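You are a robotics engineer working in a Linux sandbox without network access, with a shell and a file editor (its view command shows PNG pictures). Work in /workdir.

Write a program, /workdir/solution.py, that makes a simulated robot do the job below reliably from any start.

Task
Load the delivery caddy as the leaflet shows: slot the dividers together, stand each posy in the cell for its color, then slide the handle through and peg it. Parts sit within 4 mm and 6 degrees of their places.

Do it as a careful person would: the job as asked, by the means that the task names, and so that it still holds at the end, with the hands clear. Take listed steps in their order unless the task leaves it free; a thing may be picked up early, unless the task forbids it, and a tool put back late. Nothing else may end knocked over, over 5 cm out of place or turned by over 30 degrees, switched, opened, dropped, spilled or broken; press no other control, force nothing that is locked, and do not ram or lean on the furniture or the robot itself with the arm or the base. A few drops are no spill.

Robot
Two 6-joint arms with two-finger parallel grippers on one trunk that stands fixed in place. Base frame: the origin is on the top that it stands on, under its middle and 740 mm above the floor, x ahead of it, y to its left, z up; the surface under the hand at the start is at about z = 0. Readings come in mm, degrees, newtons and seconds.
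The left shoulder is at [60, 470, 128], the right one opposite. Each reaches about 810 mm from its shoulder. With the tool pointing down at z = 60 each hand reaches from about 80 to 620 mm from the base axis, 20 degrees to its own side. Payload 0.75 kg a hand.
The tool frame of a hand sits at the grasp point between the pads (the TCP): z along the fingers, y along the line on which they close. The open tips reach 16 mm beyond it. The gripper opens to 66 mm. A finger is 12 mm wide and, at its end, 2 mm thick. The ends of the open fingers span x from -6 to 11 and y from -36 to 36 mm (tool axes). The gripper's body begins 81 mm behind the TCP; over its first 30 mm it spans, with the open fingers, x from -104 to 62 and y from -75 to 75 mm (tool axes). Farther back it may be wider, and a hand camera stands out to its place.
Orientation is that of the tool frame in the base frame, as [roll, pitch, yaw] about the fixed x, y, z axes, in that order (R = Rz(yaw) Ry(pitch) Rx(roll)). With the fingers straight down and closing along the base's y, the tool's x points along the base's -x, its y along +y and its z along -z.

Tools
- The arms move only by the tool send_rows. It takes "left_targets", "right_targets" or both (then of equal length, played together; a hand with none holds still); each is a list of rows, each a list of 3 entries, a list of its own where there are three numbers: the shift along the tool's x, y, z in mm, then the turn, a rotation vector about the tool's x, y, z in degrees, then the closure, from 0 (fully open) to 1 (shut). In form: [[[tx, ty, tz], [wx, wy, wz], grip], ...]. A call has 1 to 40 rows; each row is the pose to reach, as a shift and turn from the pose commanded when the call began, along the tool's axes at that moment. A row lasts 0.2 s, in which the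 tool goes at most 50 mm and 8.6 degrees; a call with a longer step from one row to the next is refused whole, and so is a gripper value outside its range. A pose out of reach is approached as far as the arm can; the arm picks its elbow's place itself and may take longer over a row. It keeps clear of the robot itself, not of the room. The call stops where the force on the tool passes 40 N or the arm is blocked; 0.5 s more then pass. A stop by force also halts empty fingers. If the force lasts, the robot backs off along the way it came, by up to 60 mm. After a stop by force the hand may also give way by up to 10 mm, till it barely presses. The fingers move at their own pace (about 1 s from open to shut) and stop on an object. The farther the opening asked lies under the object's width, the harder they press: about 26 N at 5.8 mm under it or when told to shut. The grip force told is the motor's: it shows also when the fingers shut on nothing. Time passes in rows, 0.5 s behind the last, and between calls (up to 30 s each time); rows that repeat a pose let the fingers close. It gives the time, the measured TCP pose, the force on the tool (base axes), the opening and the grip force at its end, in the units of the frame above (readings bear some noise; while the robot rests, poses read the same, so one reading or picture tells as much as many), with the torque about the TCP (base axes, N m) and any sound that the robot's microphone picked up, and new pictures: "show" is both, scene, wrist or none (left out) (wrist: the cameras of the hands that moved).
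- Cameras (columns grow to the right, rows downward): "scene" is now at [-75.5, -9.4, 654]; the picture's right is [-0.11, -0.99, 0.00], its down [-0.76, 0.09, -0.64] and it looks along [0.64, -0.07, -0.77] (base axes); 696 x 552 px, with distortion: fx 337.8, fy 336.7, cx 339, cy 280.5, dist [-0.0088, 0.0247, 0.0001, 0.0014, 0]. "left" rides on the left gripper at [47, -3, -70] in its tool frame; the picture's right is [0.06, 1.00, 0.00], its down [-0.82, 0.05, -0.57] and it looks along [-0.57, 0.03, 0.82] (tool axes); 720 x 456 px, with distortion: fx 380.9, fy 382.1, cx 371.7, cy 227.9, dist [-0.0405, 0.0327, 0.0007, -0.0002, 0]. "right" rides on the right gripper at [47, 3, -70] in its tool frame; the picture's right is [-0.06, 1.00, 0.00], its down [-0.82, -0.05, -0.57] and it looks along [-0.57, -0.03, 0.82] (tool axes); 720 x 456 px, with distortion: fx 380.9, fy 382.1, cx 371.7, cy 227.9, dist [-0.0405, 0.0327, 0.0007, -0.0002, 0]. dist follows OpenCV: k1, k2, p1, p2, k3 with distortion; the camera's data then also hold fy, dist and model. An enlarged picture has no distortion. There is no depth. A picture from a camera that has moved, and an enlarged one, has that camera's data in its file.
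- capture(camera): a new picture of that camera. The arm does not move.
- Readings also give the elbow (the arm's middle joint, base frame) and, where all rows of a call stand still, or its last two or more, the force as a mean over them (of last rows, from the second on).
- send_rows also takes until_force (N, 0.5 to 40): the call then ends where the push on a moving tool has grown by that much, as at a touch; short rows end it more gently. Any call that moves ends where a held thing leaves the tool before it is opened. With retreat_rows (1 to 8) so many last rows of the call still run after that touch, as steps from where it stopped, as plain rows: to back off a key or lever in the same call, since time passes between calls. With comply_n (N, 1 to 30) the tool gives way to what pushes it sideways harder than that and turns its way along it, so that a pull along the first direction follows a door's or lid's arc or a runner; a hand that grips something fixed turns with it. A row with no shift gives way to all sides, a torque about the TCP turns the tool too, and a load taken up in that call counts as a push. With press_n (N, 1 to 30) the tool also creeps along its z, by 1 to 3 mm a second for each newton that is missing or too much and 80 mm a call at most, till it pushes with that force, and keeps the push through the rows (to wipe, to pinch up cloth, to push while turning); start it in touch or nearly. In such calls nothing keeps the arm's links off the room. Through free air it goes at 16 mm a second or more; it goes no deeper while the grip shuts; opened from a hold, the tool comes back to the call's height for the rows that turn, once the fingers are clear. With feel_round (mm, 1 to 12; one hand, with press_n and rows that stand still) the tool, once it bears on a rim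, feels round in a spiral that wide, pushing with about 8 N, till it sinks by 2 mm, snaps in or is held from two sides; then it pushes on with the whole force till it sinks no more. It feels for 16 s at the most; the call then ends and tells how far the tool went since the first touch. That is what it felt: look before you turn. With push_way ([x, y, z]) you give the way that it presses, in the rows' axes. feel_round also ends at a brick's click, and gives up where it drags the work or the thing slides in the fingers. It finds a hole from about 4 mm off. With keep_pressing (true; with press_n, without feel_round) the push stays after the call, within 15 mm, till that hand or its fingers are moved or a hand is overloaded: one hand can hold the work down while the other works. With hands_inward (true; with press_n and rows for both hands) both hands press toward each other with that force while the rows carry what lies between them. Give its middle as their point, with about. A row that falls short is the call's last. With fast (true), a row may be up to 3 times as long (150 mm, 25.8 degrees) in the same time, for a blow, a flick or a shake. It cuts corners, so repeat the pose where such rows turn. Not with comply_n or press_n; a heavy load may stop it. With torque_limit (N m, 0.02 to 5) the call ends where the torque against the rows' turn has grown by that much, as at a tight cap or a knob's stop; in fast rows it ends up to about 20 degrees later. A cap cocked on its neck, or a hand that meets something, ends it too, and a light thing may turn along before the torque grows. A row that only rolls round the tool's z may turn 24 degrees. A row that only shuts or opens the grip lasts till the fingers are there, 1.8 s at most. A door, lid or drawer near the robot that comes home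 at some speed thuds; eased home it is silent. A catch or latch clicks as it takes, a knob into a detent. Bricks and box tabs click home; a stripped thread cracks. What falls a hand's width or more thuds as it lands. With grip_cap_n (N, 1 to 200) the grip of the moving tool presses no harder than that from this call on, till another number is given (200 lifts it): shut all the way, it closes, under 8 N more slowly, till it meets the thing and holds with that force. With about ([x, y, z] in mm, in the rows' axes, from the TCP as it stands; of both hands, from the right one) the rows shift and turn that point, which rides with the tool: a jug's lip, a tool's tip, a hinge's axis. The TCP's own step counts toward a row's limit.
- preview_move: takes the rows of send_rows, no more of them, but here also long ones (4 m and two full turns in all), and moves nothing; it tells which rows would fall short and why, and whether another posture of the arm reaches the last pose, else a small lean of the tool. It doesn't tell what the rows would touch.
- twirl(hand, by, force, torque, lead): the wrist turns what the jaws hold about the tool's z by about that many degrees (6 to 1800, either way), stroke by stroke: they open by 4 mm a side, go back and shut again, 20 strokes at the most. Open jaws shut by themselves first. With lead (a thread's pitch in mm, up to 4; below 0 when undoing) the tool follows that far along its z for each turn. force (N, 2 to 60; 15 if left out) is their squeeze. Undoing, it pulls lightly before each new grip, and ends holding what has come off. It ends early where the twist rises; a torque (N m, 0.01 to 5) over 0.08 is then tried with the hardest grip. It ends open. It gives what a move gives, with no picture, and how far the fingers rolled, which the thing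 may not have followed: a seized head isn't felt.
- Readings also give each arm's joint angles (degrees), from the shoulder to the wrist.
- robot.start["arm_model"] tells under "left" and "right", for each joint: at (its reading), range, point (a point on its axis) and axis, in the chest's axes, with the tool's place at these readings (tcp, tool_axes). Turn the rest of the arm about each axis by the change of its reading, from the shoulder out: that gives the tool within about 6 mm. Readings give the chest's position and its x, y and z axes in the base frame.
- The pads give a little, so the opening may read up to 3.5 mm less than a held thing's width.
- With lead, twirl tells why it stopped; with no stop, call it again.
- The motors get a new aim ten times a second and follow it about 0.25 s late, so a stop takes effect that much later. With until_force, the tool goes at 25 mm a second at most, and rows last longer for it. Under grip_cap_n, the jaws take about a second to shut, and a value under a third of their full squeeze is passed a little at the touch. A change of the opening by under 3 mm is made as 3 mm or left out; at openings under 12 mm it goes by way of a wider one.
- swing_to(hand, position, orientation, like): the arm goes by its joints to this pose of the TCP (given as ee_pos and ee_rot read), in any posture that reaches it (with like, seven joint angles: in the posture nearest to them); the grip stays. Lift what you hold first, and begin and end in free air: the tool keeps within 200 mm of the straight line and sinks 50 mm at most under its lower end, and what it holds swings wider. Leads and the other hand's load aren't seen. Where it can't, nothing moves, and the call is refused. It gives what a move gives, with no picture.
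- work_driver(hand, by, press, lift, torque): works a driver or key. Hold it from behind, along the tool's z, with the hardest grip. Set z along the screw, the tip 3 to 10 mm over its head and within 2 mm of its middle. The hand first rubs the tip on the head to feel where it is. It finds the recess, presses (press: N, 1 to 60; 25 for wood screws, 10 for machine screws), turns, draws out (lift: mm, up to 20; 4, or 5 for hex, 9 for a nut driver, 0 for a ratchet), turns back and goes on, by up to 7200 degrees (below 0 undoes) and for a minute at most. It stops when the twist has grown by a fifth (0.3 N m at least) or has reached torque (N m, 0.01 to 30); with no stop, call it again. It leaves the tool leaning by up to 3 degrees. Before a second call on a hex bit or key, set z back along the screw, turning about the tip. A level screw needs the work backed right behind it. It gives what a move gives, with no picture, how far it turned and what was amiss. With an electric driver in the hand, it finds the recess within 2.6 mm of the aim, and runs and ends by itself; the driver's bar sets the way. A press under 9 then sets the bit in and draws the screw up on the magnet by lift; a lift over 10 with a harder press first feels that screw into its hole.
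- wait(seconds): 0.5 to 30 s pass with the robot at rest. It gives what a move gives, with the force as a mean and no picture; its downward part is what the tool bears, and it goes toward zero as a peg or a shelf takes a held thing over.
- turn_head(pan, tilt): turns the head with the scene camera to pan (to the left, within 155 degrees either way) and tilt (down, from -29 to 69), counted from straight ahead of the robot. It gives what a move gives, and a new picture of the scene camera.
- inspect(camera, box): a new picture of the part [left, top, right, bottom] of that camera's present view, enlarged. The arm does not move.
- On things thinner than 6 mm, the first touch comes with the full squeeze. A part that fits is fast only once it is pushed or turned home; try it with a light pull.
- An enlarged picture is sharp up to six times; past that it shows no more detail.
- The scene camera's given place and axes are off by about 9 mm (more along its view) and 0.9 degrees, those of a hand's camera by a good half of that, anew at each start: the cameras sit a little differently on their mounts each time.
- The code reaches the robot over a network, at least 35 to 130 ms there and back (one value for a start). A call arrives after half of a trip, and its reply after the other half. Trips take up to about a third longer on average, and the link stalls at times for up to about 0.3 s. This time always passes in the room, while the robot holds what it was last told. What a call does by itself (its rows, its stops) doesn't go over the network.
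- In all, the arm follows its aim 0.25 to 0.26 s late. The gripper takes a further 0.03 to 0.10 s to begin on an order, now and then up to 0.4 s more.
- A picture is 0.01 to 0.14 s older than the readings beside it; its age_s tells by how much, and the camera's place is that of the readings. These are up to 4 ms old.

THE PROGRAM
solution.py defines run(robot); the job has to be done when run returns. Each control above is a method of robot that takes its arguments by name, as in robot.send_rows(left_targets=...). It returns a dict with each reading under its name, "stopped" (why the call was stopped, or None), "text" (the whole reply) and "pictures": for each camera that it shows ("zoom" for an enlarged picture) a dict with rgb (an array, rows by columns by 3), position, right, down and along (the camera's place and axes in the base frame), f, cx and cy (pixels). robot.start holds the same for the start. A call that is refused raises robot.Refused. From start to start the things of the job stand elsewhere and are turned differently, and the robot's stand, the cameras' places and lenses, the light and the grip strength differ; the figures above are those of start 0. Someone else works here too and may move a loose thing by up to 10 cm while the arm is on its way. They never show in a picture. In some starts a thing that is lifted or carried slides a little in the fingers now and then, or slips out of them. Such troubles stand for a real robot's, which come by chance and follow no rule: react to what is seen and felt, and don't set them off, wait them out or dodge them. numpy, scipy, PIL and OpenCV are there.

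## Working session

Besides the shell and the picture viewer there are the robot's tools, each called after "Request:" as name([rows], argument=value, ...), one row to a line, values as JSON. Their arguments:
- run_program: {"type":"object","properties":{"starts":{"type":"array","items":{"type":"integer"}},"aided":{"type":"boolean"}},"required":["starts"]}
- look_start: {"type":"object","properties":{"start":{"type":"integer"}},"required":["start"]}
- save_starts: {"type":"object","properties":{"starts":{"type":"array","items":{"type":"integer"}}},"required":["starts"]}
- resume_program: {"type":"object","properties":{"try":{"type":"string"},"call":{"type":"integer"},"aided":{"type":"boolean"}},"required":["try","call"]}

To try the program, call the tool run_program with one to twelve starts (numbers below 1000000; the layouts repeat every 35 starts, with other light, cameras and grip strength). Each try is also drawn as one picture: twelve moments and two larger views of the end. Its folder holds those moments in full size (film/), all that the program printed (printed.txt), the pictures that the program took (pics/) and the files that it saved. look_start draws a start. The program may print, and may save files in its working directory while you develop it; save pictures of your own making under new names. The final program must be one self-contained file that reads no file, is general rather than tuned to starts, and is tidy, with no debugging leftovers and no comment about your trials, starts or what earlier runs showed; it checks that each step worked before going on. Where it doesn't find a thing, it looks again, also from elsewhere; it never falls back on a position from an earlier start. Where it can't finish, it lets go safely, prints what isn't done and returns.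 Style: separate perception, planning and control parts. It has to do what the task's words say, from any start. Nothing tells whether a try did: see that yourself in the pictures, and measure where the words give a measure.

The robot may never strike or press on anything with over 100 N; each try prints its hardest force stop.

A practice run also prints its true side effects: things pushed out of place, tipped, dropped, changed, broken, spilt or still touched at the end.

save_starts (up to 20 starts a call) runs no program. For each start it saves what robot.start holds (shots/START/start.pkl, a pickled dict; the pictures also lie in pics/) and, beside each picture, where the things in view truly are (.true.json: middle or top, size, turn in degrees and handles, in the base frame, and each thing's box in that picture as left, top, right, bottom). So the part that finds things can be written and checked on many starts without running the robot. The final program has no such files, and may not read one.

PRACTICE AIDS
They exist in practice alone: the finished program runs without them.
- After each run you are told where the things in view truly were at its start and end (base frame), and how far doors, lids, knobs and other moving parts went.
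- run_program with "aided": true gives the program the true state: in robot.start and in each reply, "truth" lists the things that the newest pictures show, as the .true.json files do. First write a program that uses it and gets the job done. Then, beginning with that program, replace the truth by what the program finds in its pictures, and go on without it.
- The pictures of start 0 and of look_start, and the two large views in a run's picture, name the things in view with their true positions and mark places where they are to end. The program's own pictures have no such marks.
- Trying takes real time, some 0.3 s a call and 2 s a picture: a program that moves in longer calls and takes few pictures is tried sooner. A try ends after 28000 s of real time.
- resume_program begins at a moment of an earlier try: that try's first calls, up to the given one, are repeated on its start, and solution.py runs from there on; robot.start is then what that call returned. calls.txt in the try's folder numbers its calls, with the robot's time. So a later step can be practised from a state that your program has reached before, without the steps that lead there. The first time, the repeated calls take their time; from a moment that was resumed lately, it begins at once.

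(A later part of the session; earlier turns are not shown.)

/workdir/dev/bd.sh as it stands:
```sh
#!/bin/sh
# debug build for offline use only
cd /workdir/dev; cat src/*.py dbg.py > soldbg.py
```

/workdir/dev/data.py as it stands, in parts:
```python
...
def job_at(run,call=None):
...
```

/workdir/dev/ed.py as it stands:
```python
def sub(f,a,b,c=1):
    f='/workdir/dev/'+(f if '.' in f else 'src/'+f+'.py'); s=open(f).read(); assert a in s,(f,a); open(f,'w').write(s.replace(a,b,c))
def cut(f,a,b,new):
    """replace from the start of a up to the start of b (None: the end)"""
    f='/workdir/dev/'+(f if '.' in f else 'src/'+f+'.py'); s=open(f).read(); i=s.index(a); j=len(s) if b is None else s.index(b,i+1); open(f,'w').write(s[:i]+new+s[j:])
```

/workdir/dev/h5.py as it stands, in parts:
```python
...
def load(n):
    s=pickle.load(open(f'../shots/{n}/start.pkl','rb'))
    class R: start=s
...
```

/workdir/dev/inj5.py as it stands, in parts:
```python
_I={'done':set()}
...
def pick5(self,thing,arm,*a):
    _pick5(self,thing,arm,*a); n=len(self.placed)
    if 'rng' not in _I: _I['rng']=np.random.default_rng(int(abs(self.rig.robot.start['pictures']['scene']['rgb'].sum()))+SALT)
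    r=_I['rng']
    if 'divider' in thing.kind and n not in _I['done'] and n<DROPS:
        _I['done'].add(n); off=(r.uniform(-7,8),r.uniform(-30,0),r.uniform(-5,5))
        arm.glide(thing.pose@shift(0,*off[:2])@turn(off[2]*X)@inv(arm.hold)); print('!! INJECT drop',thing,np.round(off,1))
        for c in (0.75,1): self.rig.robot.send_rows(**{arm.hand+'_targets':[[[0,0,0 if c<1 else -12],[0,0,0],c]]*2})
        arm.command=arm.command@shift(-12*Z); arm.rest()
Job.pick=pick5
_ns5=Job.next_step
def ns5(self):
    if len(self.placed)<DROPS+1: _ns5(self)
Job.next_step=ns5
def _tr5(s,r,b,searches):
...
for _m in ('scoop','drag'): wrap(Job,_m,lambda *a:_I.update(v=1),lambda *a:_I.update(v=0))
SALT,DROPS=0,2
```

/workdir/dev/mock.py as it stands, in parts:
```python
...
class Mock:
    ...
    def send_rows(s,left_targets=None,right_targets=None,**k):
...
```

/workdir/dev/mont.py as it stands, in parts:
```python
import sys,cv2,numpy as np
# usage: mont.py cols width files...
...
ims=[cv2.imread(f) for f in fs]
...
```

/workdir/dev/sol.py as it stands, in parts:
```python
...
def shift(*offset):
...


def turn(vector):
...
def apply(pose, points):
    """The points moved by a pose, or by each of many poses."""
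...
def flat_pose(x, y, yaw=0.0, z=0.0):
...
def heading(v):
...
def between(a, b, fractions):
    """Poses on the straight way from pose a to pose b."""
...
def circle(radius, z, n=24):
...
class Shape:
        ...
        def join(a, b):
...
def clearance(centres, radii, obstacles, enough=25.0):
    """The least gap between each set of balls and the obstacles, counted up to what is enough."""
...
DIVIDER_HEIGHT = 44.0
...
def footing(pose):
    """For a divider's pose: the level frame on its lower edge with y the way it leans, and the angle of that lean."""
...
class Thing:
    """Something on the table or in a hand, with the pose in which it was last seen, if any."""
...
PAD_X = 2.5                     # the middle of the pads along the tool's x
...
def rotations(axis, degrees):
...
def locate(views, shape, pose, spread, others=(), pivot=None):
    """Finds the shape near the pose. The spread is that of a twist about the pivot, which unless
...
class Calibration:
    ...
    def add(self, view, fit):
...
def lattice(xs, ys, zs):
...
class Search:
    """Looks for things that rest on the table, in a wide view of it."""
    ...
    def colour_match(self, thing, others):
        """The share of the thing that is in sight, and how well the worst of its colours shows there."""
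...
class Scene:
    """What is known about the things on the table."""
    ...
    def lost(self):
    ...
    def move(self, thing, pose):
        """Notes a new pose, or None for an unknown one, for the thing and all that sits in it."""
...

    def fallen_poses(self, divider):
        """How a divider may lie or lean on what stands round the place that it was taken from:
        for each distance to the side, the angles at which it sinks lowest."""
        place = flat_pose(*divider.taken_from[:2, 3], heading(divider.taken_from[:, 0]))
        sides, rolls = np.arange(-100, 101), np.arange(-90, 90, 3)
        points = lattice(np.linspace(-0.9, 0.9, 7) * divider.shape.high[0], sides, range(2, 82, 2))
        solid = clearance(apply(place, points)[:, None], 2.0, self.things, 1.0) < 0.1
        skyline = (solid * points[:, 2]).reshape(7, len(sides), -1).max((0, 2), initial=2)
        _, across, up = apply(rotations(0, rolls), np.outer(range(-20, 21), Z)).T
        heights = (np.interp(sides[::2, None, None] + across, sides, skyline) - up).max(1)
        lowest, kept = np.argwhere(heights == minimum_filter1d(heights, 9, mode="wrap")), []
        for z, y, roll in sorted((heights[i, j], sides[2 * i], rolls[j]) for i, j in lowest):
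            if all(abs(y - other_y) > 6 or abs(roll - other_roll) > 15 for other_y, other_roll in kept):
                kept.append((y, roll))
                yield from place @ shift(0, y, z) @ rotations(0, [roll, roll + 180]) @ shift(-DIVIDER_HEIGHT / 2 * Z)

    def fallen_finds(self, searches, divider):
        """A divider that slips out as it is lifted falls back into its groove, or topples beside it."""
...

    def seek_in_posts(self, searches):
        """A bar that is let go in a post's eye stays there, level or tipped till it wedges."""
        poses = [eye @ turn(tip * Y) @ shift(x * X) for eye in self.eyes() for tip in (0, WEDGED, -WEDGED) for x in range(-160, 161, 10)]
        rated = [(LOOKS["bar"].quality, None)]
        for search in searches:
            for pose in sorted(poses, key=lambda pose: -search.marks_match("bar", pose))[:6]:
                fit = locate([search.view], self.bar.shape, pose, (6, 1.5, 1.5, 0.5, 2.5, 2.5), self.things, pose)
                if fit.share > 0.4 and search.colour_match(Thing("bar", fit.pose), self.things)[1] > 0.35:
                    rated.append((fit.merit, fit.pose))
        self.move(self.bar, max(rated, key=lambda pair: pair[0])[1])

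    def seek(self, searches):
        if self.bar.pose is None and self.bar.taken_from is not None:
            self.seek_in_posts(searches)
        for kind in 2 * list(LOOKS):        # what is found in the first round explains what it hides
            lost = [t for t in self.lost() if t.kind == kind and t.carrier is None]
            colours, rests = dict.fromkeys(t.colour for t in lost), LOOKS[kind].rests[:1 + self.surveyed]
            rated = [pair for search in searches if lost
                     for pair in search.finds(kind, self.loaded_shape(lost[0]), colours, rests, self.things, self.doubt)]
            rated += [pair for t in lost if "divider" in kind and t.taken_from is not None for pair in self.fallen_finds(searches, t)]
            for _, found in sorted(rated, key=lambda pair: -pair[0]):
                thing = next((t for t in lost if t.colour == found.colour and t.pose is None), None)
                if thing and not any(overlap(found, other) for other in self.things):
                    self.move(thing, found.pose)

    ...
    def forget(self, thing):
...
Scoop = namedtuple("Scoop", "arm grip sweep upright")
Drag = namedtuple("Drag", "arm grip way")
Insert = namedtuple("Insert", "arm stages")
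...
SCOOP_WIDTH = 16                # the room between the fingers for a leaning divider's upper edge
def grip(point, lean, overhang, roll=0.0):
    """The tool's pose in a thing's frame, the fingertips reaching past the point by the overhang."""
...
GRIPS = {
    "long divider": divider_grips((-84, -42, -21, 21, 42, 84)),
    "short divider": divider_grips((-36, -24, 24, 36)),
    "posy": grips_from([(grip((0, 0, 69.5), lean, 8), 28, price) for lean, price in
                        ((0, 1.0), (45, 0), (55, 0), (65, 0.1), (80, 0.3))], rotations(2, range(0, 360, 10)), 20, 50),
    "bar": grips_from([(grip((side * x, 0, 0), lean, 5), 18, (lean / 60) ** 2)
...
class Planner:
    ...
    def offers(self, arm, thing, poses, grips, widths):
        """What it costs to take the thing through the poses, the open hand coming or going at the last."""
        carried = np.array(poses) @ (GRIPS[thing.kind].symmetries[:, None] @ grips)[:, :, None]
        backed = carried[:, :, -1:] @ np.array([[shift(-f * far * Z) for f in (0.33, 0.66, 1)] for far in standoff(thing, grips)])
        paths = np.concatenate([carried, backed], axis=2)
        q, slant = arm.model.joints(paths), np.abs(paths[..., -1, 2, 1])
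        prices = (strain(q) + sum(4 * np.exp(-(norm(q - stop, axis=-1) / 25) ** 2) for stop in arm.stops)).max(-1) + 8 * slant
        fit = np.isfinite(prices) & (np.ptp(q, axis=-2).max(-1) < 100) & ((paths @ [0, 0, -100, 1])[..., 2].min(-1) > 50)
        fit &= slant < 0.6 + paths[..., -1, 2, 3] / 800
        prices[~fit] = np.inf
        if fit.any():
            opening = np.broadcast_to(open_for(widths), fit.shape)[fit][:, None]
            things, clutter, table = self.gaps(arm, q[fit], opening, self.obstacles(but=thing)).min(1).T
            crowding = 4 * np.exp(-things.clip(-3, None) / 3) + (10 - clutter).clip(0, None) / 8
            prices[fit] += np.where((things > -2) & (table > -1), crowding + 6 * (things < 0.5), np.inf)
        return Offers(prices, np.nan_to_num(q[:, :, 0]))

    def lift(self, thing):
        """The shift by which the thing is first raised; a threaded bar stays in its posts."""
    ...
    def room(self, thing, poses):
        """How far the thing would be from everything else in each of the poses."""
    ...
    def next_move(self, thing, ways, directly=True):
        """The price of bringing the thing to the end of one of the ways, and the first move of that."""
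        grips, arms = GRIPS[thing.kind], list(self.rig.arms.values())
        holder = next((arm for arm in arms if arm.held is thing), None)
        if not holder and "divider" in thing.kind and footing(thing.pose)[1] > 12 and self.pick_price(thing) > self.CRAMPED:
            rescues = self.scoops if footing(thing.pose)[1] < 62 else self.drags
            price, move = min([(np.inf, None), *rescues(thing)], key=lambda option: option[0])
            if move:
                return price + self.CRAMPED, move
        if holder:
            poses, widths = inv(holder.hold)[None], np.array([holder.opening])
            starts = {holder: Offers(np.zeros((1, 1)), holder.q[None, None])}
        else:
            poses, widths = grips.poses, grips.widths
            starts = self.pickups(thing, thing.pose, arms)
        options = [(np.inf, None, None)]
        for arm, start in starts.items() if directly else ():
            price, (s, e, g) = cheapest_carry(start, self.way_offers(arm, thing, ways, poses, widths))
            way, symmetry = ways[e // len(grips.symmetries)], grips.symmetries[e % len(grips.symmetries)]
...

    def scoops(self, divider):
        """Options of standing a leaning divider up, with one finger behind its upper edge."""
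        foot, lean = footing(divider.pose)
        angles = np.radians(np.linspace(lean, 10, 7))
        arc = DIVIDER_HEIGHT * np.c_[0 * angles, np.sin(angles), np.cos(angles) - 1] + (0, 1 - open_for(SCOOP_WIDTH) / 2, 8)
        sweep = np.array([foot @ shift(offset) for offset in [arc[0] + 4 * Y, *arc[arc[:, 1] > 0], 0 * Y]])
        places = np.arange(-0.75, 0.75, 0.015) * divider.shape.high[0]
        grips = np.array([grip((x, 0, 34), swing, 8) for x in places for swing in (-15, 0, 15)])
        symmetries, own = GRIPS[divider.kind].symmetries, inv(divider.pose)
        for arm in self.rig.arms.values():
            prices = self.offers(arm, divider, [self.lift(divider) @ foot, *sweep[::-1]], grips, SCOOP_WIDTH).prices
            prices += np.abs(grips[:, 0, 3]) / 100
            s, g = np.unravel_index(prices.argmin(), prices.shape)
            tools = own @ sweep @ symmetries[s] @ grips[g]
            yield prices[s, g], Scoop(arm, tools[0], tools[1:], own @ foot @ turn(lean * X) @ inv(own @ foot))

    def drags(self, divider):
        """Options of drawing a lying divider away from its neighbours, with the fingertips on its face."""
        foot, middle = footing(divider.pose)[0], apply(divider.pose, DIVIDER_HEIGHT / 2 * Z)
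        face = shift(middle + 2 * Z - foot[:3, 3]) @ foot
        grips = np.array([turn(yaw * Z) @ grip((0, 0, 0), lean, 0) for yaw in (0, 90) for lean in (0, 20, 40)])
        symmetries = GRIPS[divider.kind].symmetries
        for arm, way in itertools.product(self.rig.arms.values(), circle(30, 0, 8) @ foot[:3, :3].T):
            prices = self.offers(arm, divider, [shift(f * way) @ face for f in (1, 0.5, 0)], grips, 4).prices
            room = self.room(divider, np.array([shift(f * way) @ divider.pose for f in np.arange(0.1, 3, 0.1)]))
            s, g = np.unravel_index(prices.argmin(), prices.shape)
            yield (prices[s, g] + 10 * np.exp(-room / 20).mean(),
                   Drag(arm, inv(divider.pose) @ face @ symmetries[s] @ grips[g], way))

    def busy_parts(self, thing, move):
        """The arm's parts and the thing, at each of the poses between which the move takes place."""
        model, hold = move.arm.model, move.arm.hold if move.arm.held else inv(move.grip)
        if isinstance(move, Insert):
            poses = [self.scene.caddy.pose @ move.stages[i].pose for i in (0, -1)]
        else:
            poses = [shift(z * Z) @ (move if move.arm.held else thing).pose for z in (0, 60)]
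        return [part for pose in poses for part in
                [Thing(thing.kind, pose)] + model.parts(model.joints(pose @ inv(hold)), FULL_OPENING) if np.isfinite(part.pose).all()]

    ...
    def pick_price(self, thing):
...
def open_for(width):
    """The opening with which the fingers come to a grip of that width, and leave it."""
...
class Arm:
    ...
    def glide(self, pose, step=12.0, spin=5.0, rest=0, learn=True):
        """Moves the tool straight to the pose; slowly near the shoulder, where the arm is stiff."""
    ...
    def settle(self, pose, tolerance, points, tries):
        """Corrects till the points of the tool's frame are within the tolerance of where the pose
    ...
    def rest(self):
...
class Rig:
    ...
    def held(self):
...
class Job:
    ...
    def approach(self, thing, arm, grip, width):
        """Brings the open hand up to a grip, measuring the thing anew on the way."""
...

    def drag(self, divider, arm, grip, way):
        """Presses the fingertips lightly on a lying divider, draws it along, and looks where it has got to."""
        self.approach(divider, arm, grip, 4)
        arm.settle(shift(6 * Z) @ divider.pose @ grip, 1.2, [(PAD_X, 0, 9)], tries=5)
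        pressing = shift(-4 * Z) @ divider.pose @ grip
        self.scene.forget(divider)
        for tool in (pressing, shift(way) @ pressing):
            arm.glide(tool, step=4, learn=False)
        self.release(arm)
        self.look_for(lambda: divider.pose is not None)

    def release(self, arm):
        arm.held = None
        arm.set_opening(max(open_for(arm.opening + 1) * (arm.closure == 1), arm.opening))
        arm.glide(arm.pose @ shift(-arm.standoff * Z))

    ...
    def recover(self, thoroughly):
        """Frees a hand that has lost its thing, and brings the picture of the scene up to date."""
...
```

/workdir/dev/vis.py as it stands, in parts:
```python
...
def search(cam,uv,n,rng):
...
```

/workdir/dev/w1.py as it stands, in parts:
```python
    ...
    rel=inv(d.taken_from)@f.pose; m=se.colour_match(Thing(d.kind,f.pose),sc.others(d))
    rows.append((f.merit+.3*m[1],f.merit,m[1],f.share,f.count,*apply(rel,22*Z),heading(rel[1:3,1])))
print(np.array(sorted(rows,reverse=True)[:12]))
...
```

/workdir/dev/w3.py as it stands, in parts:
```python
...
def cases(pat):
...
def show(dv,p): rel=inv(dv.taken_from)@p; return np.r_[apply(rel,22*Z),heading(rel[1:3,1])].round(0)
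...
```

```bash
cd /workdir/dev; sed -n 1,60p src/c_robot.py; grep -n "^def \|^class " src/a_geometry.py | tr '\n' ' '; cat ed.py
```

```text
# ======================================================================================
# The robot's model
# ======================================================================================
SHOULDER = np.array([60.0, 470.0, 128.0])
UPPER_ARM, FOREARM, HAND = np.array([59.55, 0.0, 300.0]), 300.0, 199.74
FULL_OPENING = 66.0
PAD_X = 2.5                     # the middle of the pads along the tool's x


def finger_shape(side):
    """Its frame is the tool's, shifted by half the opening. Sections: z, x from, x to, y from, y to."""
    sections = np.array([(16, -3, 8, 0, 2), (-42, -24, 23.5, 5.5, 26), (-55, -28, 28, 6.3, 27.5), (-72, -22, 22, 6.5, 27.5)])
    corners = [[(x, side * y, z) for x in (x0, x1) for y in (y0, y1)] for z, x0, x1, y0, y1 in sections]
    balls, blocks = [], []
    for z in (15, 11, 6, 0, -8, -17, -27, -38, -49, -60):
        x0, x1, y0, y1 = (np.interp(-z, -sections[:, 0], column) for column in sections.T[1:])
        radius = (y1 - y0) / 2
        balls += [(x, side * (y0 + radius), z, radius) for x in np.linspace(x0 + 0.7 * radius, x1 - 0.7 * radius, 3)]
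        blocks.append(block(x0, x1, side * y0, side * y1, z - 11, z + 1))
    return Shape([], [np.array(a + b) for a, b in zip(corners, corners[1:])], blocks, balls)


def hand_shape():
    rail, camera, housing = (-23, 27, -75, 75, -104, -73), (20, 62, -11, 11, -94, -70), (-106, -56, -22, 22, -135, -90)
    neck, wrist = (-58, 20, -19, 19, -135, -100), (-28, 28, -28, 28, -215, -135)
    bracket = (-39, -20, -19, 19, -104, -79)
    balls = (fill(rail, 12, 26) + fill(camera, 12, 20) + fill(housing, 15, 22) + fill(bracket, 13, 20)
             + fill(neck, 22, 36) + fill(wrist, 33, 30))
    return boxy_shape([rail, camera, housing, neck, wrist, bracket], balls)


FINGERS = {side: finger_shape(side) for side in (1, -1)}
HAND_BODY = hand_shape()
FOREARM_BODY = boxy_shape([(-26, 26, -50, 50, -25, 70), (-22, 22, -22, 22, 0, 230), (-30, 30, -32, 32, 200, 320)],
                          fill((0, 0, 0, 0, 60, 330), 38, 45))
UPPER_ARM_BODY = boxy_shape([(-22, 22, -50, 50, -25, 80), (-16, 16, -24, 24, 0, 300), (-22, 80, -48, 48, 250, 325)])
ARM_FOOT = Shape([], [np.vstack([circle(82, z, 16) for z in (0, 90)])], [drum(108, 0, 4), drum(80, 0, 90), drum(60, 0, 260)])
CAMERA_POLE = Shape([], [np.vstack([circle(56, 0), circle(56, 12)]), cuboid(-150, 34, -32, 32, 0, 60)],
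                    [drum(54, 0, 12), block(-60, 34, -32, 32, 0, 60), block(-200, 22, -24, 24, 0, 700)])
# Round its feet the robot refuses to put a hand, going by its own readings.
NO_GO = Shape([], ARM_FOOT.pieces, [block(60, 60, y, y, 0, 80) + drum(96, 0, 0) + globe(18, 0) for y in (470, -470)]
              + [block(-60, 34, -32, 32, 0, 60) + globe(12, 0), drum(66, 0, 20)])


def rotations(axis, degrees):
    c, s = np.cos(np.radians(degrees)), np.sin(np.radians(degrees))
    i, j = (axis + 1) % 3, (axis + 2) % 3
    r = np.zeros(np.shape(degrees) + (4, 4)) + np.eye(4)
    r[..., i, i], r[..., j, j], r[..., i, j], r[..., j, i] = c, c, -s, s
    return r


def pointing(yaw=0.0, lean=0.0):
    """Fingers down with the hand's camera looking toward yaw; a lean swings the tips that way."""
    return rotations(2, yaw) @ rotations(1, -np.asarray(lean)) @ np.diag([-1.0, 1, -1, 1])


def hand_parts(tool, opening):
26:class Setback(Exception): 30:def unit(v): 35:def shift(*offset): 41:def turn(vector): 47:def turn_of(pose): 51:def twist(six): 56:def twist_of(pose): 60:def apply(pose, points): 66:def flat_pose(x, y, yaw=0.0, z=0.0): 70:def heading(v): 74:def between(a, b, fractions): 80:def prism(polygon, axis, low, high): 85:def cuboid(x0, x1, y0, y1, z0, z1): 89:def prism_edges(corners): 95:def mirrored(half): 100:def circle(radius, z, n=24): 105:def ring_edges(points): 109:class Shape: 152:class TurnedShape(Shape): 181:def block(*limits): 187:def drum(radius, z0, z1): 191:def globe(radius, z): 195:def fill(limits, radius, spacing): 203:def boxy_shape(boxes, balls=()): 207:def clearance(centres, radii, obstacles, enough=25.0): def sub(f,a,b,c=1):
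    f='/workdir/dev/'+(f if '.' in f else 'src/'+f+'.py'); s=open(f).read(); assert a in s,(f,a); open(f,'w').write(s.replace(a,b,c))
def cut(f,a,b,new):
    """replace from the start of a up to the start of b (None: the end)"""
    f='/workdir/dev/'+(f if '.' in f else 'src/'+f+'.py'); s=open(f).read(); i=s.index(a); j=len(s) if b is None else s.index(b,i+1); open(f,'w').write(s[:i]+new+s[j:])
```

```bash
cd /workdir/runs; grep -vE "calib|true \[" 043_start444/out.txt | cut -c1-170 | tail -32; python3 ../dev/mont.py 1 1900 043_start444/o019* 043_start444/o021* >/dev/null
```

```text
  plan short divider [360. 229.   7.] 0.4 Pick left lean 15 at -28 (0.1s) call 209
   find short divider q0.84 n167 d [ 1.2 -1.1 -2.1 -0.2 -0.1  0.1]  o 19
   find short divider q0.97 n96 d [ 0.  -0.  -0.2 -0.1  0.  -0. ]  o 20
   grip 330.4 left [334.3 232.1  45. ] F [-0.7, -0.4, 6.5] o 3.0 27.9  
  plan short divider [362. 229.  54.] 0.1 Insert left  (0.0s) call 217
   find short divider q0.77 n252 d [  8.2   0.2   8.2  -0.  -22.5  -0.4]  o 21
  plan short divider [324.   4.  62.] 3.9 HandOver left  (0.3s) call 221
Setback: there is no clear route for the left arm.
   RECOVER False call 221
   update 14 lost [] moved []
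   FALLEN short divider [   3. -267.   81.] yaw -12 lean 28
== the middle short divider t 338.8 real 558 call 229
  plan short divider [324.   4.  62.] 3.9 HandOver left  (0.3s) call 229
   find short divider q0.75 n218 d [-3.9 -0.5 -1.9  0.6  5.5  0.3]  o 22
   find short divider q0.91 n424 d [ 1.2  2.  -0.7  0.3  0.1  0.1]  o 23
   find short divider q0.86 n196 d [-0.1  0.   0.2  0.1  0.2  0. ]  o 24
   grip 376.5 right [230.2 -16.5 306.1] F [-0.5, 0.8, 0.4] o 3.0 28.3  
  plan short divider [242.   2. 263.] 0.6 Insert right  (0.0s) call 247
   find short divider q0.90 n241 d [-1.4  0.6  1.   1.  -0.1  0.5]  o 25
   stage [-0.3 -0.   0.   0.1  0.1  0.2] F [1.7, 3.0, 0.0] o 3.0
   stage [-0.2  0.2  0.5  0.2 -0.1  0.1] F [0.0, 0.3, 2.8] o 3.0
   stage [-0.8 -0.  -0.8  0.1 -0.1  0.1] F [1.7, 7.0, -0.2] o 3.0
   stage [-1.5  0.  -0.5  0.1  0.  -0.2] F [0.3, -2.5, 1.6] o 3.0
   stage [-1.2  0.3 -1.2 -0.2 -0.  -0. ] F [0.1, 1.7, 0.5] o 3.0
   find short divider q0.90 n218 d [-0.1  0.2 -0.2  0.1  0.2 -0.1]  o 26
   stage [-0.2 -0.2 -0.7  0.  -0.2 -0.2] F [2.9, 8.7, 0.6] o 3.0
   stage [ 0.8 -0.3 -1.9  0.1 -0.1  0.1] F [0.1, 1.6, 1.4] o 3.0
   stage [ 0.1  0.1  0.8 -0.2 -0.1  0. ] F [-0.6, -0.9, 5.4] o 3.0
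   find short divider q0.95 n275 d [ 0.2 -0.4  0.7 -0.2  0.2 -0. ]  o 27
   seat the middle short divider True [ 0.3 -0.3  0.2] mid [ 0.4 -0.2  0.2] tilt 0.3
Not done: the left short divider, the yellow posy of the back row, the pink posy of the back row, the purple posy of the back row, the white posy of the back row, the pin
done 275 124 642 (0.92, 925)
```

```bash
cd /workdir/dev; cat > _e.py <<'E'
from ed import *
cut('f_scene','    def fallen_poses(','    def seek_in_posts(','''    def toppled_poses(self, divider):
        """How a divider may lie or lean on what stands round the place that it was taken from:
        for each distance to the side, the angles at which it sinks lowest."""
        place = flat_pose(*divider.taken_from[:2, 3], heading(divider.taken_from[:, 0]))
        sides, rolls = np.arange(-100, 101), np.arange(-90, 90, 3)
        points = lattice(np.linspace(-0.9, 0.9, 7) * divider.shape.high[0], sides, range(2, 82, 2))
        solid = clearance(apply(place, points)[:, None], 2.0, self.things, 1.0) < 0.1
        skyline = (solid * points[:, 2]).reshape(7, len(sides), -1).max((0, 2), initial=2)
        _, across, up = apply(rotations(0, rolls), np.outer(range(-20, 21), Z)).T
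        heights = (np.interp(sides[::2, None, None] + across, sides, skyline) - up).max(1)
        lowest, kept = np.argwhere(heights == minimum_filter1d(heights, 9, mode="wrap")), []
        for z, y, roll in sorted((heights[i, j], sides[2 * i], rolls[j]) for i, j in lowest):
            if all(abs(y - other_y) > 6 or abs(roll - other_roll) > 15 for other_y, other_roll in kept):
                kept.append((y, roll))
                angles = [angle for angle in (roll, roll + 180, roll - 180) if abs(angle) < 128]
                yield from place @ shift(0, y, z) @ rotations(0, angles) @ shift(-DIVIDER_HEIGHT / 2 * Z)

    def seek_fallen(self, searches, divider):
        """A divider that slips out as it is lifted mostly falls back into its groove, or topples beside it."""
        views, rated = [search.view for search in searches], [(0.76, None)]
        for pose, favour, sway in [(divider.taken_from, 0.1, 1.2)] + [(pose, 0, 2.5) for pose in self.toppled_poses(divider)]:
            fit = locate(views, divider.shape, pose, (5, 2.5, 0.8, sway, 0.6, 1.5), self.things, footing(pose)[0])
            found, balls = Thing(divider.kind, fit.pose), divider.shape.balls
            share, match = max(search.colour_match(found, self.things) for search in searches)
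            if share > 0.3 and match > 0.25 and clearance(apply(fit.pose, balls[:, :3]), balls[:, 3], self.things) > -4:
                rated.append((fit.merit + favour - self.doubt(found), fit.pose))
        self.move(divider, max(rated, key=lambda pair: pair[0])[1])

''')
sub('f_scene','''            self.seek_in_posts(searches)
''','''            self.seek_in_posts(searches)
        for thing in self.lost():
            if "divider" in thing.kind and thing.carrier is None and thing.taken_from is not None:
                self.seek_fallen(searches, thing)
''')
sub('f_scene','''            rated += [pair for t in lost if "divider" in kind and t.taken_from is not None for pair in self.fallen_finds(searches, t)]
''','')
sub('g_plan','for f in (0.33, 0.66, 1)]','for f in (0, 0.33, 0.66, 1)]')
sub('g_plan','''            opening = np.broadcast_to(open_for(widths), fit.shape)[fit][:, None]
''','''            shut = np.broadcast_to(widths, fit.shape)[fit][:, None]
            opening = np.where(np.arange(paths.shape[2]) == len(poses) - 1, shut, open_for(shut))
''')
E
python3 _e.py; ./bd.sh; cat > w6.py <<'E'
from w3 import *
from multiprocessing import Pool
def work(c):
    name,sc,dv,views,true=c; out=[]
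    for vs in (views,views[-1:]):
        L=[]; d0=Scene.doubt; l0=S.locate
        def loc(*a): L.append([l0(*a),0]); return L[-1][0]
        def doubt(s,f): L[-1][1]=1; return 0
        S.locate=loc; Scene.doubt=doubt; dv.pose=None; sc.seek_fallen([Search(v) for v in vs],dv); S.locate=l0; Scene.doubt=d0
        out.append(f"     {dv.pose is not None and show(dv,dv.pose)}  <- "+' | '.join(f"{show(dv,f.pose)} {f.merit:.2f}{'' if ok else ' x'}" for f,ok in L[:1]+sorted([l for l in L[1:] if l[1]],key=lambda l:-l[0].merit)[:2]))
    return f"{name} {dv} {apply(inv(dv.taken_from),true).round(0)}\n"+'\n'.join(out)
if __name__=='__main__':
    cv2.setNumThreads(0)
    with Pool(2) as P: print('\n'.join(P.map(work,list(cases(sys.argv[1])),1)))
E
export OMP_NUM_THREADS=1 OPENBLAS_NUM_THREADS=1; time python3 w6.py '043_*'
```

```text
043_440:4 short divider [ 1. -2. 22.]
     [ 2. -3. 21.  3.]  <- [ 2. -3. 21.  3.] 0.89 | [ 2. -2. 21.  3.] 0.89 | [ 2. -3. 28. 14.] 0.70
     [ 0. -4. 22.  1.]  <- [ 0. -4. 22.  1.] 0.81 | [ 2. -2. 20.  3.] 0.84 | [ 2. -2. 26. 12.] 0.81
043_441:4 long divider [-0.  1. 22.]
     [ 0.  3. 21. -1.]  <- [ 0.  3. 21. -1.] 0.92 | [-0.  2. 21. -3.] 0.92 | [ 5.  7. 15. -1.] 0.72
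     [-0.  3. 22. -1.]  <- [-0.  3. 22. -1.] 0.88 | [-0.  2. 23. -1.] 0.90 | [ 4.  6. 16. -1.] 0.89
043_442:4 short divider [ 2. 33. 14.]
     [  4.  33.  13. -90.]  <- [ 1.  3. 22. -1.] 0.45 x | [  4.  33.  13. -90.] 0.91 | [  4.  33.  12. -90.] 0.91
     [  6.  35.  10. -90.]  <- [-6. -2. 22.  0.] 0.55 x | [  6.  35.  10. -90.] 0.85 | [  5.  34.  11. -90.] 0.84
043_443:4 long divider [-4.  2. 22.]
     [-4.  3. 22. -2.]  <- [-4.  3. 22. -2.] 0.91 | [-5.  2. 22. -5.] 0.93 | [ -4.  -9.  26. -46.] 0.70
     [-4.  3. 22. -1.]  <- [-4.  3. 22. -1.] 0.86 | [-4.  2. 22. -3.] 0.88 | [ -4. -32.  30.  20.] 0.78
043_444:4 long divider [  2. -12.  14.]
     [  2. -11.  13.  89.]  <- [-2. -3. 22.  1.] 0.26 | [  2. -11.  13.  89.] 0.86 | [  2. -10.  13.  89.] 0.86
     [  3. -10.  12.  90.]  <- [-9. -4. 22.  1.] 0.38 | [  3. -10.  12.  90.] 0.92 | [  2. -10.  12.  90.] 0.91
043_444:7 long divider [  2. -12.  14.]
     [  3. -10.  12.  90.]  <- [-11.  -3.  22.   1.] 0.42 | [  3. -10.  12.  90.] 0.91 | [  2. -10.  12.  90.] 0.90
     [  3. -10.  12.  90.]  <- [-11.  -3.  22.   1.] 0.42 | [  3. -10.  12.  90.] 0.91 | [  2. -10.  12.  90.] 0.90
043_444:11 short divider [ -62. -290.   11.]
     [ 11. -26.  29.  34.]  <- [-4. -3. 22.  0.] 0.47 x | [ 11. -26.  29.  34.] 0.93 | [  2. -33.  31.  17.] 0.64
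     [ 11. -26.  29.  34.]  <- [-4. -0. 22.  0.] 0.41 x | [ 11. -26.  29.  34.] 0.93 | [  7. -38.  32.  -2.] 0.67
043_445:4 long divider [ 3. -0. 22.]
     [ 4.  0. 22.  0.]  <- [ 4.  0. 22.  0.] 0.95 | [ -0. -34.  32.  -0.] 0.75 | [ -1. -36.  47.  43.] 0.70
     [ 4. -0. 22. -0.]  <- [ 4. -0. 22. -0.] 0.90 | [10. 26. 13. 40.] 0.85 | [ 1. -2. 30. 11.] 0.85
043_445:7 short divider [-10.   3.  23.]
     [-8.  5. 22. -2.]  <- [-8.  5. 22. -2.] 0.89 | [ -2.  29.  51. -67.] 0.63 | [-11.  38.  33.  -4.] 0.63
     [-7.  5. 22. -1.]  <- [-7.  5. 22. -1.] 0.86 | [ -0.  33.  46. -54.] 0.74 | [ -1.  33.  46. 126.] 0.72
043_446:4 long divider [ 2. 31.  5.]
     [   0.   31.    5. -118.]  <- [ 2. -1. 23.  1.] 0.50 x | [   0.   31.    5. -118.] 0.89 | [   0.   30.    3. -108.] 0.77
     [   0.   31.    6. -118.]  <- [-4. -3. 22.  0.] 0.66 x | [   0.   31.    6. -118.] 0.94 | [  -5.   25.   14. -114.] 0.91
043_447:4 short divider [  5. -13.  15.]
     [  5. -12.  14.  90.]  <- [ 5.  1. 22. -0.] 0.29 | [  5. -12.  14.  90.] 0.91 | [  5. -12.  14.  90.] 0.90
     [  6. -11.  12.  92.]  <- [-5. -1. 22.  0.] 0.58 | [  6. -11.  12.  92.] 0.81 | [  6. -11.  13.  91.] 0.80
043_448:4 long divider [-2.  0. 23.]
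     [-1.  0. 21. -1.]  <- [-1.  0. 21. -1.] 0.94 | [-1.  0. 21. -1.] 0.94 | [  6. -14.  26. 126.] 0.71
     [-1. -0. 22. -0.]  <- [-1. -0. 22. -0.] 0.92 | [ 3.  3. 16.  1.] 0.91 | [-2. -0. 23.  0.] 0.91
043_448:7 short divider [-3. -0. 23.]
     [-3. -1. 22. -2.]  <- [-2. -0. 21.  0.] 0.87 x | [-3. -1. 22. -2.] 0.85 | [-4. -7. 28. 20.] 0.67
     [  0. -37.  47.  21.]  <- [-2. -0. 22.  0.] 0.80 x | [  0. -37.  47.  21.] 0.80 | [  -5.  -37.   46. -119.] 0.49
043_448:8 short divider [-3. -0. 23.]
     [-2. -0. 22.  0.]  <- [-2. -0. 22.  0.] 0.89 | [-6. -2. 33.  9.] 0.78 | [-9. -7. 32. -6.] 0.75
     [-2. -0. 22.  0.]  <- [-2. -0. 22.  0.] 0.89 | [-6. -2. 33.  9.] 0.78 | [-9. -7. 32. -6.] 0.75
043_449:4 long divider [-1. -4. 34.]
     [ 0. -4. 22.  0.]  <- [ 0. -4. 22.  0.] 0.67 | [  0.  -8.  15. 100.] 0.67 | [ 0. -3. 22.  0.] 0.67
     [ 7.  2. 22. -1.]  <- [ 7.  2. 22. -1.] 0.92 | [ 7.  2. 22. -1.] 0.92 | [ -4. -32.  31.  18.] 0.85
043_451:4 long divider [ 1. -2. 22.]
     [ 1. -4. 22.  1.]  <- [ 1. -4. 22.  1.] 0.81 | [-1. -4. 22.  1.] 0.80 | [ -2. -18.  19. 114.] 0.75
     [-0. -4. 22.  1.]  <- [-0. -4. 22.  1.] 0.85 | [ 1. -3. 23.  5.] 0.91 | [-8. -8. 12. 91.] 0.75
real	3m9.464s
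user	6m7.365s
sys	0m2.692s
```

```bash
cd /workdir/dev; cat > _e.py <<'E'
from ed import *
sub('f_scene','''            share, match = max(search.colour_match(found, self.things) for search in searches)
            if share > 0.3 and match > 0.25 and clearance(''','''            shown = any(min(search.colour_match(found, self.things)) > 0.25 for search in searches)
            if shown and clearance(''')
sub('g_plan','Drag = namedtuple("Drag", "arm grip way")','Drag = namedtuple("Drag", "arm grip sweep")')
cut('g_plan','        if not holder and "divider" in thing.kind and footing','        if holder:\n','''        if not holder and "divider" in thing.kind and footing(thing.pose)[1] > 12 and self.pick_price(thing) > self.CRAMPED:
            price, move = min([(np.inf, None), *self.scoops(thing), *self.drags(thing)], key=lambda option: option[0])
            if move:
                return price + self.CRAMPED, move
''')
cut('g_plan','    def scoops(','    def busy_parts(','''    def scoops(self, divider):
        """Options of standing a leaning divider up, with one finger behind its upper edge."""
        foot, lean = footing(divider.pose)
        angles = np.radians(np.linspace(lean, 10, 7))
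        arc = DIVIDER_HEIGHT * np.c_[0 * angles, np.sin(angles), np.cos(angles) - 1] + (0, 1 - open_for(SCOOP_WIDTH) / 2, 8)
        sweep = np.array([foot @ shift(offset) for offset in [arc[0] + 4 * Y, *arc[arc[:, 1] > 0], -3 * Z]])
        places = np.arange(-0.75, 0.75, 0.015) * divider.shape.high[0]
        grips = np.array([grip((x, 0, 34), swing, 8) for x in places for swing in (-15, 0, 15)])
        symmetries, own = GRIPS[divider.kind].symmetries, inv(divider.pose)
        for arm in self.rig.arms.values() if lean < 65 else ():
            prices = self.offers(arm, divider, [self.lift(divider) @ foot, *sweep[::-1]], grips, SCOOP_WIDTH).prices
            prices += np.abs(grips[:, 0, 3]) / 100
            s, g = np.unravel_index(prices.argmin(), prices.shape)
            tools = own @ sweep @ symmetries[s] @ grips[g]
            yield prices[s, g], Scoop(arm, tools[0], tools[1:], own @ foot @ turn(lean * X) @ inv(own @ foot))

    def drags(self, divider):
        """Options of drawing a lying divider away from its neighbours, with the fingertips on its face."""
        home, (foot, lean) = divider.pose, footing(divider.pose)
        middle = apply(home, DIVIDER_HEIGHT / 2 * Z)
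        face, sinking = shift(middle + 2 * Z - foot[:3, 3]) @ foot, (foot[2, 3] - middle[2]) * Z
        lying = face @ turn((lean - 90) * X) @ inv(face) @ home
        grips = np.array([turn(yaw * Z) @ grip((0, 0, 0), swing, 0) for yaw in (0, 90) for swing in (0, 20, 40)])
        for way in circle(22, 0, 8) @ foot[:3, :3].T if lean > 50 else ():
            if self.room(divider, shift(way + 3 * Z) @ home) < -1:
                continue
            divider.pose = shift(way + sinking) @ lying
            onward = min(self.pick_price(divider), 20) - self.room(divider, shift(8 * Z) @ divider.pose) / 5
            divider.pose = home
            sweep = np.array([shift(offset) @ face for offset in (0 * Z, way / 3 + sinking, way + sinking)])
            for arm in self.rig.arms.values():
                prices = self.offers(arm, divider, sweep[::-1], grips, 4).prices
                s, g = np.unravel_index(prices.argmin(), prices.shape)
                tools = inv(home) @ sweep @ GRIPS[divider.kind].symmetries[s] @ grips[g]
                yield prices[s, g] + onward, Drag(arm, tools[0], tools)

''')
cut('i_job','    def drag(','    def release(','''    def drag(self, divider, arm, grip, sweep):
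        """Presses the fingertips lightly on a lying divider, draws it along, and looks where it has got to."""
        self.approach(divider, arm, grip, 4)
        arm.settle(shift(6 * Z) @ divider.pose @ grip, 1.2, [(PAD_X, 0, 9)], tries=5)
        tools = shift(-4 * Z) @ divider.pose @ sweep
        self.scene.forget(divider)
        for tool in tools:
            arm.glide(tool, step=4, learn=False)
        self.release(arm)
        self.recover(thoroughly=False)

''')
E
python3 _e.py; ./bd.sh; sed -n 1,40p mock.py; cat > w7.py <<'E'
from data import *
for run,call in (('043_start446',79),('043_start444',100),('043_start447',150),('043_start442',150)):
    S_,_=pickle.load(open(f'/workdir/runs/{run}/states.pkl','rb'))
    for c in S_:
        job=job_at(run,c); sc=job.scene
        ds=[t for t in sc.kit[-4:] if t.pose is not None and t.carrier is None and t not in job.rig.held() and footing(t.pose)[1]>12]
        if ds:
            d=ds[0]; t0=time.time(); P=job.planner
            print(run,c,d,'lean',round(footing(d.pose)[1]),'pick',round(P.pick_price(d),1))
            R=inv(sc.kit[1].pose)
            for pr,m in sorted([*P.scoops(d),*P.drags(d)],key=lambda o:o[0])[:3]: print('   ',round(pr,1),type(m).__name__,m.arm.hand,apply(R@d.pose@m.sweep,[(PAD_X,0,16)])[:,0].round(0).tolist(),(R@d.pose@m.grip)[:3,1:3].T.round(1).tolist())
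            print(time.time()-t0); break
E
python3 w7.py
```

```text
"""perception-free mock: tests planning and logic"""
from data import *
import soldbg as S
class Mock:
    Refused=RuntimeError
    def __init__(s,n,seed=0,trouble=0):
        st=pickle.load(open(f'/workdir/shots/{n}/start.pkl','rb')); s.start=st; s.r={k:v for k,v in st.items() if k!='pictures'}; s.r['text']=''
        (_,s.v,T),=shots([n]); s.v.pose=camera_from_caddy(s.v,T[0],[6,6,12,1,1,1]).pose; s.T=T; s.rng=np.random.default_rng(seed); s.trouble=trouble
        s.cmd={}; s.rows=0; s.log=[]; s.true={}; s.grip={}
    def setq(s,h):
        a=s.job.rig.arms[h]; qc=a.model.solve(s.cmd[h]); assert not np.isnan(qc).any(),'unreachable'
        m,hf=a.model.friction(qc); q=np.clip(np.delete(s.r[h+'_joint angles'],2),qc-m-hf,qc-m+hf); P=a.model.chain(q)[2]
        s.r=dict(s.r); s.r[h+'_ee_pos']=P[:3,3]; s.r[h+'_ee_rot']=Rotation.from_matrix(P[:3,:3]).as_euler('xyz',degrees=True); s.r[h+'_joint angles']=np.insert(q,2,0)
        if h in s.grip: s.true[s.grip[h][0]]=P@s.grip[h][1]
        return P
    def swing_to(s,hand,position,orientation,like):
        P=shift(position); P[:3,:3]=Rotation.from_euler('xyz',orientation,degrees=True).as_matrix(); s.cmd[hand]=P; s.setq(hand); s.r['stopped']=None; return s.r
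    def turn_head(s,pan,tilt): return dict(s.r,pictures=s.start['pictures'])
    def drop(s,t,near,rest,spread):
        for i in range(2000):
            P=flat_pose(*(near[:2]+s.rng.normal(size=2)*(spread+i*.3)),s.rng.uniform(0,360))@rest
            oth=[Thing(o.kind,p) for o,p in s.true.items() if o is not t]+s.job.rig.fixtures(); c=apply(P,t.shape.balls[:,:3])
            if clearance(c,t.shape.balls[:,3],oth)>8 and (s.job.scene.clutter.distance(c)-t.shape.balls[:,3]).min()>5: s.true[t]=P; return
    def send_rows(s,left_targets=None,right_targets=None,**k):
        h='left' if left_targets else 'right'; c0=s.cmd[h]; s.r['stopped']=None
        for t,w,g in left_targets or right_targets:
            s.cmd[h]=c0@twist(np.r_[t,w]); P=s.setq(h); s.rows+=1
            if g<1: s.grip.pop(h,None); s.r[h+'_opening']=66*(1-g)
            elif h not in s.grip:
                o0=s.r[h+'_opening']; s.r[h+'_opening']=0; line=apply(P,[(PAD_X,y,z) for y in np.arange(-int(o0/2)-.5,o0/2) for z in (10,15)])
                for th,p in s.true.items():
                    n=(th.shape.distance(apply(inv(p),line))<0).reshape(-1,2).any(1).sum()
                    if n and th.kind in GRIPS: s.grip[h]=(th,inv(P)@p); s.r[h+'_opening']=n-(th.kind=='posy')*2
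            elif s.trouble and len(left_targets or right_targets)>8 and s.rng.random()<s.trouble:
                th=s.grip.pop(h)[0]; s.drop(th,P[:3,3],LOOKS[th.kind].rests[-1 if th.kind!='peg' else 0],30); s.r[h+'_opening']=0; s.r['stopped']='left'; s.log.append(f'[drop {th}]'); break
        return s.r
def patch(M):
    def update(sc,view=None,anew=False):
        if not M.true:
            T=list(M.T)
043_start446 79 long divider lean 62 pick inf
    1.4 Drag left [[-0.0, 68.0, 14.0], [-0.0, 75.0, 3.0], [-0.0, 90.0, 3.0]] [[1.0, 0.0, 0.0], [0.0, -0.6, -0.8]]
    17.5 Drag left [[-0.0, 68.0, 14.0], [5.0, 73.0, 3.0], [15.0, 83.0, 3.0]] [[1.0, 0.0, 0.0], [0.0, -0.6, -0.8]]
    17.5 Drag left [[-0.0, 68.0, 14.0], [-6.0, 73.0, 3.0], [-16.0, 83.0, 3.0]] [[1.0, 0.0, 0.0], [0.0, -0.6, -0.8]]
0.4990808963775635
043_start444 100 long divider lean 90 pick inf
    13.5 Drag left [[2.0, 27.0, 19.0], [2.0, 34.0, 19.0], [3.0, 49.0, 19.0]] [[-1.0, 0.0, -0.0], [0.0, 0.0, -1.0]]
    16.3 Drag left [[2.0, 27.0, 19.0], [-3.0, 22.0, 19.0], [-13.0, 11.0, 19.0]] [[1.0, -0.0, 0.0], [-0.0, -0.3, -0.9]]
    20.4 Drag left [[2.0, 27.0, 19.0], [-3.0, 32.0, 19.0], [-13.0, 43.0, 19.0]] [[-1.0, 0.0, -0.0], [0.0, 0.0, -1.0]]
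0.14472031593322754
043_start447 119 short divider lean 88 pick 6.3
    5.4 Drag left [[-69.0, -11.0, 21.0], [-70.0, -3.0, 20.0], [-71.0, 11.0, 20.0]] [[-1.0, -0.1, -0.0], [0.0, 0.0, -1.0]]
    5.4 Drag left [[-69.0, -11.0, 21.0], [-75.0, -6.0, 20.0], [-86.0, 4.0, 20.0]] [[-1.0, -0.1, -0.0], [0.0, 0.0, -1.0]]
    5.5 Drag left [[-69.0, -11.0, 21.0], [-64.0, -5.0, 20.0], [-55.0, 6.0, 20.0]] [[-1.0, -0.1, -0.0], [0.0, 0.0, -1.0]]
0.16199612617492676
043_start442 121 short divider lean 89 pick 5.6
    4.6 Drag left [[-70.0, 34.0, 21.0], [-70.0, 41.0, 21.0], [-70.0, 56.0, 21.0]] [[-1.0, 0.0, -0.0], [0.0, 0.0, -1.0]]
    4.7 Drag left [[-70.0, 34.0, 21.0], [-65.0, 39.0, 21.0], [-54.0, 49.0, 21.0]] [[-1.0, 0.0, -0.0], [0.0, 0.0, -1.0]]
    4.7 Drag left [[-70.0, 34.0, 21.0], [-62.0, 34.0, 20.0], [-48.0, 34.0, 21.0]] [[-1.0, 0.0, -0.0], [0.0, 0.0, -1.0]]
0.15756845474243164
```

```bash
cd /workdir/dev; cat > _e.py <<'E'
from ed import *
sub('g_plan','''            if self.room(divider, shift(way + 3 * Z) @ home) < -1:
''','''            if self.room(divider, shift(3 * Z) @ between(home, shift(way) @ home, np.linspace(0.3, 1, 6))).min() < -1:
''')
s=open('inj5.py').read()
i=s.index("    if 'divider' in thing.kind and n not in"); j=s.index('Job.pick=pick5')
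s=s[:i]+'''    if 'divider' in thing.kind and n not in _I['done'] and n<DROPS:
        _I['done'].add(n); rack=self.scene.kit[1]; out=np.sign(thing.pose[:3,1]@rack.pose[:3,1])
        way=r.choice([-1,-1,1]) if n==0 else r.choice([-1,1]); y=r.uniform(-10,5) if way<0 else r.uniform(-8,8); tilt=r.uniform(14,24); z=r.uniform(11.5,15)
        print('!! INJECT topple',thing,way,np.round([y,z,tilt],1))
        P=thing.taken_from@shift(0,out*y,z)@turn(-out*way*tilt*X)
        arm.glide(shift(15*Z)@P@inv(arm.hold)); arm.glide(P@inv(arm.hold)); up=arm.command[2,:3]*45
        send=lambda rows:self.rig.robot.send_rows(**{arm.hand+'_targets':[[(f*up).tolist(),[0,0,0],c] for f,c in rows]})
        send([(0,.8)]*3+[(.3,.8),(.6,.8),(1,.8),(1,.8),(1,1),(1,1),(1,1)])
        arm.command=arm.command@shift(up); arm.rest()
'''+s[j:]
s=s.replace("if len(self.placed)<DROPS+1","if len(self.placed)<UPTO").replace("SALT,DROPS=0,2","SALT,DROPS,UPTO=0,1,1")
open('inj6.py','w').write(s)
E
python3 _e.py; ./bd.sh; python3 w7.py | head -9; python3 w1.py | tail -14; python3 build.py dbg.py trace.py inj6.py
```

```text
043_start446 79 long divider lean 62 pick inf
    1.4 Drag left [[-0.0, 68.0, 14.0], [-0.0, 75.0, 3.0], [-0.0, 90.0, 3.0]] [[1.0, 0.0, 0.0], [0.0, -0.6, -0.8]]
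    17.5 Drag left [[-0.0, 68.0, 14.0], [5.0, 73.0, 3.0], [15.0, 83.0, 3.0]] [[1.0, 0.0, 0.0], [0.0, -0.6, -0.8]]
    17.5 Drag left [[-0.0, 68.0, 14.0], [-6.0, 73.0, 3.0], [-16.0, 83.0, 3.0]] [[1.0, 0.0, 0.0], [0.0, -0.6, -0.8]]
0.5245370864868164
043_start444 100 long divider lean 90 pick inf
    13.5 Drag left [[2.0, 27.0, 19.0], [2.0, 34.0, 19.0], [3.0, 49.0, 19.0]] [[-1.0, 0.0, -0.0], [0.0, 0.0, -1.0]]
    20.4 Drag left [[2.0, 27.0, 19.0], [-3.0, 32.0, 19.0], [-13.0, 43.0, 19.0]] [[-1.0, 0.0, -0.0], [0.0, 0.0, -1.0]]
    20.4 Drag left [[2.0, 27.0, 19.0], [8.0, 32.0, 19.0], [18.0, 42.0, 19.0]] [[-1.0, 0.0, -0.0], [0.0, 0.0, -1.0]]
 [   0.86    0.78    0.26    0.35  158.      0.63   -8.11   10.59   91.17]
 [   0.85    0.69    0.52    1.    368.    -18.94  -34.7    47.95 -118.07]
 [   0.84    0.63    0.69    0.76  256.     -4.27  -44.76   31.4    15.34]
 [   0.83    0.66    0.56    0.55  206.     -4.16  -17.52   17.86   71.57]
 [   0.82    0.65    0.57    0.72  263.      0.64  -39.14   43.2    34.83]
 [   0.81    0.59    0.76    0.95  296.     -6.78    9.33    9.03   45.92]
 [   0.81    0.74    0.25    0.37  156.      1.     -8.98   11.95   90.35]
 [   0.81    0.79    0.06    0.53  238.     -4.41  -16.99   18.92  108.94]]
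inf
23.870668978941634 <class 'soldbg.Drag'> left 0.10417437553405762
[[ 0.63 -8.11 12.59]
 [ 0.63 -8.11 12.59]
 [ 0.64 -0.78 12.11]
 [ 0.65 13.89 12.1 ]]
Traceback (most recent call last):
  File "/workdir/dev/w1.py", line 29, in <module>
    print(apply(inv(d.taken_from)@d.pose@np.array([m.grip,*m.sweep]),[(PAD_X,0,16)])[:,0]); print(inv(d.taken_from)@d.pose@m.upright)
                                                                                                                           ^^^^^^^^^
AttributeError: 'Drag' object has no attribute 'upright'
```

```bash
cd /workdir/dev; cp v4_clean.py ../solution.py; sed -i 's/rows.append((f.merit+.3\*m\[1\],f.merit,m\[1\],f.share,/rows.append((f.merit,*m,clearance(apply(f.pose,d.shape.balls[:,:3]),d.shape.balls[:,3],sc.others(d)),f.share,/' w1.py; python3 w1.py 2>&1| head -9; sed -n 120,135p ../runs/042_start2049/calls.txt | cut -c1-150; ls ../runs/042_start2049/pics/*.png | sed -n 25,50p | xargs -n1 basename | tr '\n' ' '
```

```text
10.293473720550537 99
[[   0.79    0.42    0.06   -3.98    0.53  238.     -4.41  -16.99   18.92  108.94]
 [   0.78    0.67    0.26   -1.93    0.35  158.      0.63   -8.11   10.59   91.17]
 [   0.77    0.71    0.3    -0.93    0.36  160.     -0.52   -8.52   11.39   90.3 ]
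 [   0.74    0.71    0.25   -0.34    0.37  156.      1.     -8.98   11.95   90.35]
 [   0.73    0.92    0.08    6.47    1.    412.     -2.29  -61.7    46.48   32.52]
 [   0.73    0.71    0.53   -1.98    0.46  183.     -8.02  -14.2    22.07   55.19]
 [   0.71    1.      0.57    1.65    1.    383.    -17.18  -34.67   47.87   61.93]
 [   0.7     0.38    0.65   -3.52    0.59  232.      5.77  -17.03   10.39  -93.13]
120 224.0 s send_rows
121 224.9 s send_rows
122 226.3 s send_rows
123 227.9 s send_rows
124 230.3 s send_rows
125 231.5 s wait
126 232.9 s send_rows
127 234.5 s send_rows
128 234.6 s capture
129 234.8 s capture
130 234.9 s inspect
131 235.0 s inspect
132 235.1 s inspect
133 235.2 s inspect
134 235.3 s inspect
135 235.4 s inspect
070_right.png 074_right.png 077_right.png 081_right.png 084_right.png 088_right.png 091_right.png 095_right.png 098_right.png 101_zoom.png 102_left.png 103_right.png 104_zoom.png 105_zoom.png 106_zoom.png 107_zoom.png 108_zoom.png 109_zoom.png 113_right.png 116_right.png 120_right.png 123_right.png 127_right.png 130_right.png 134_right.png 136_zoom.png 
```

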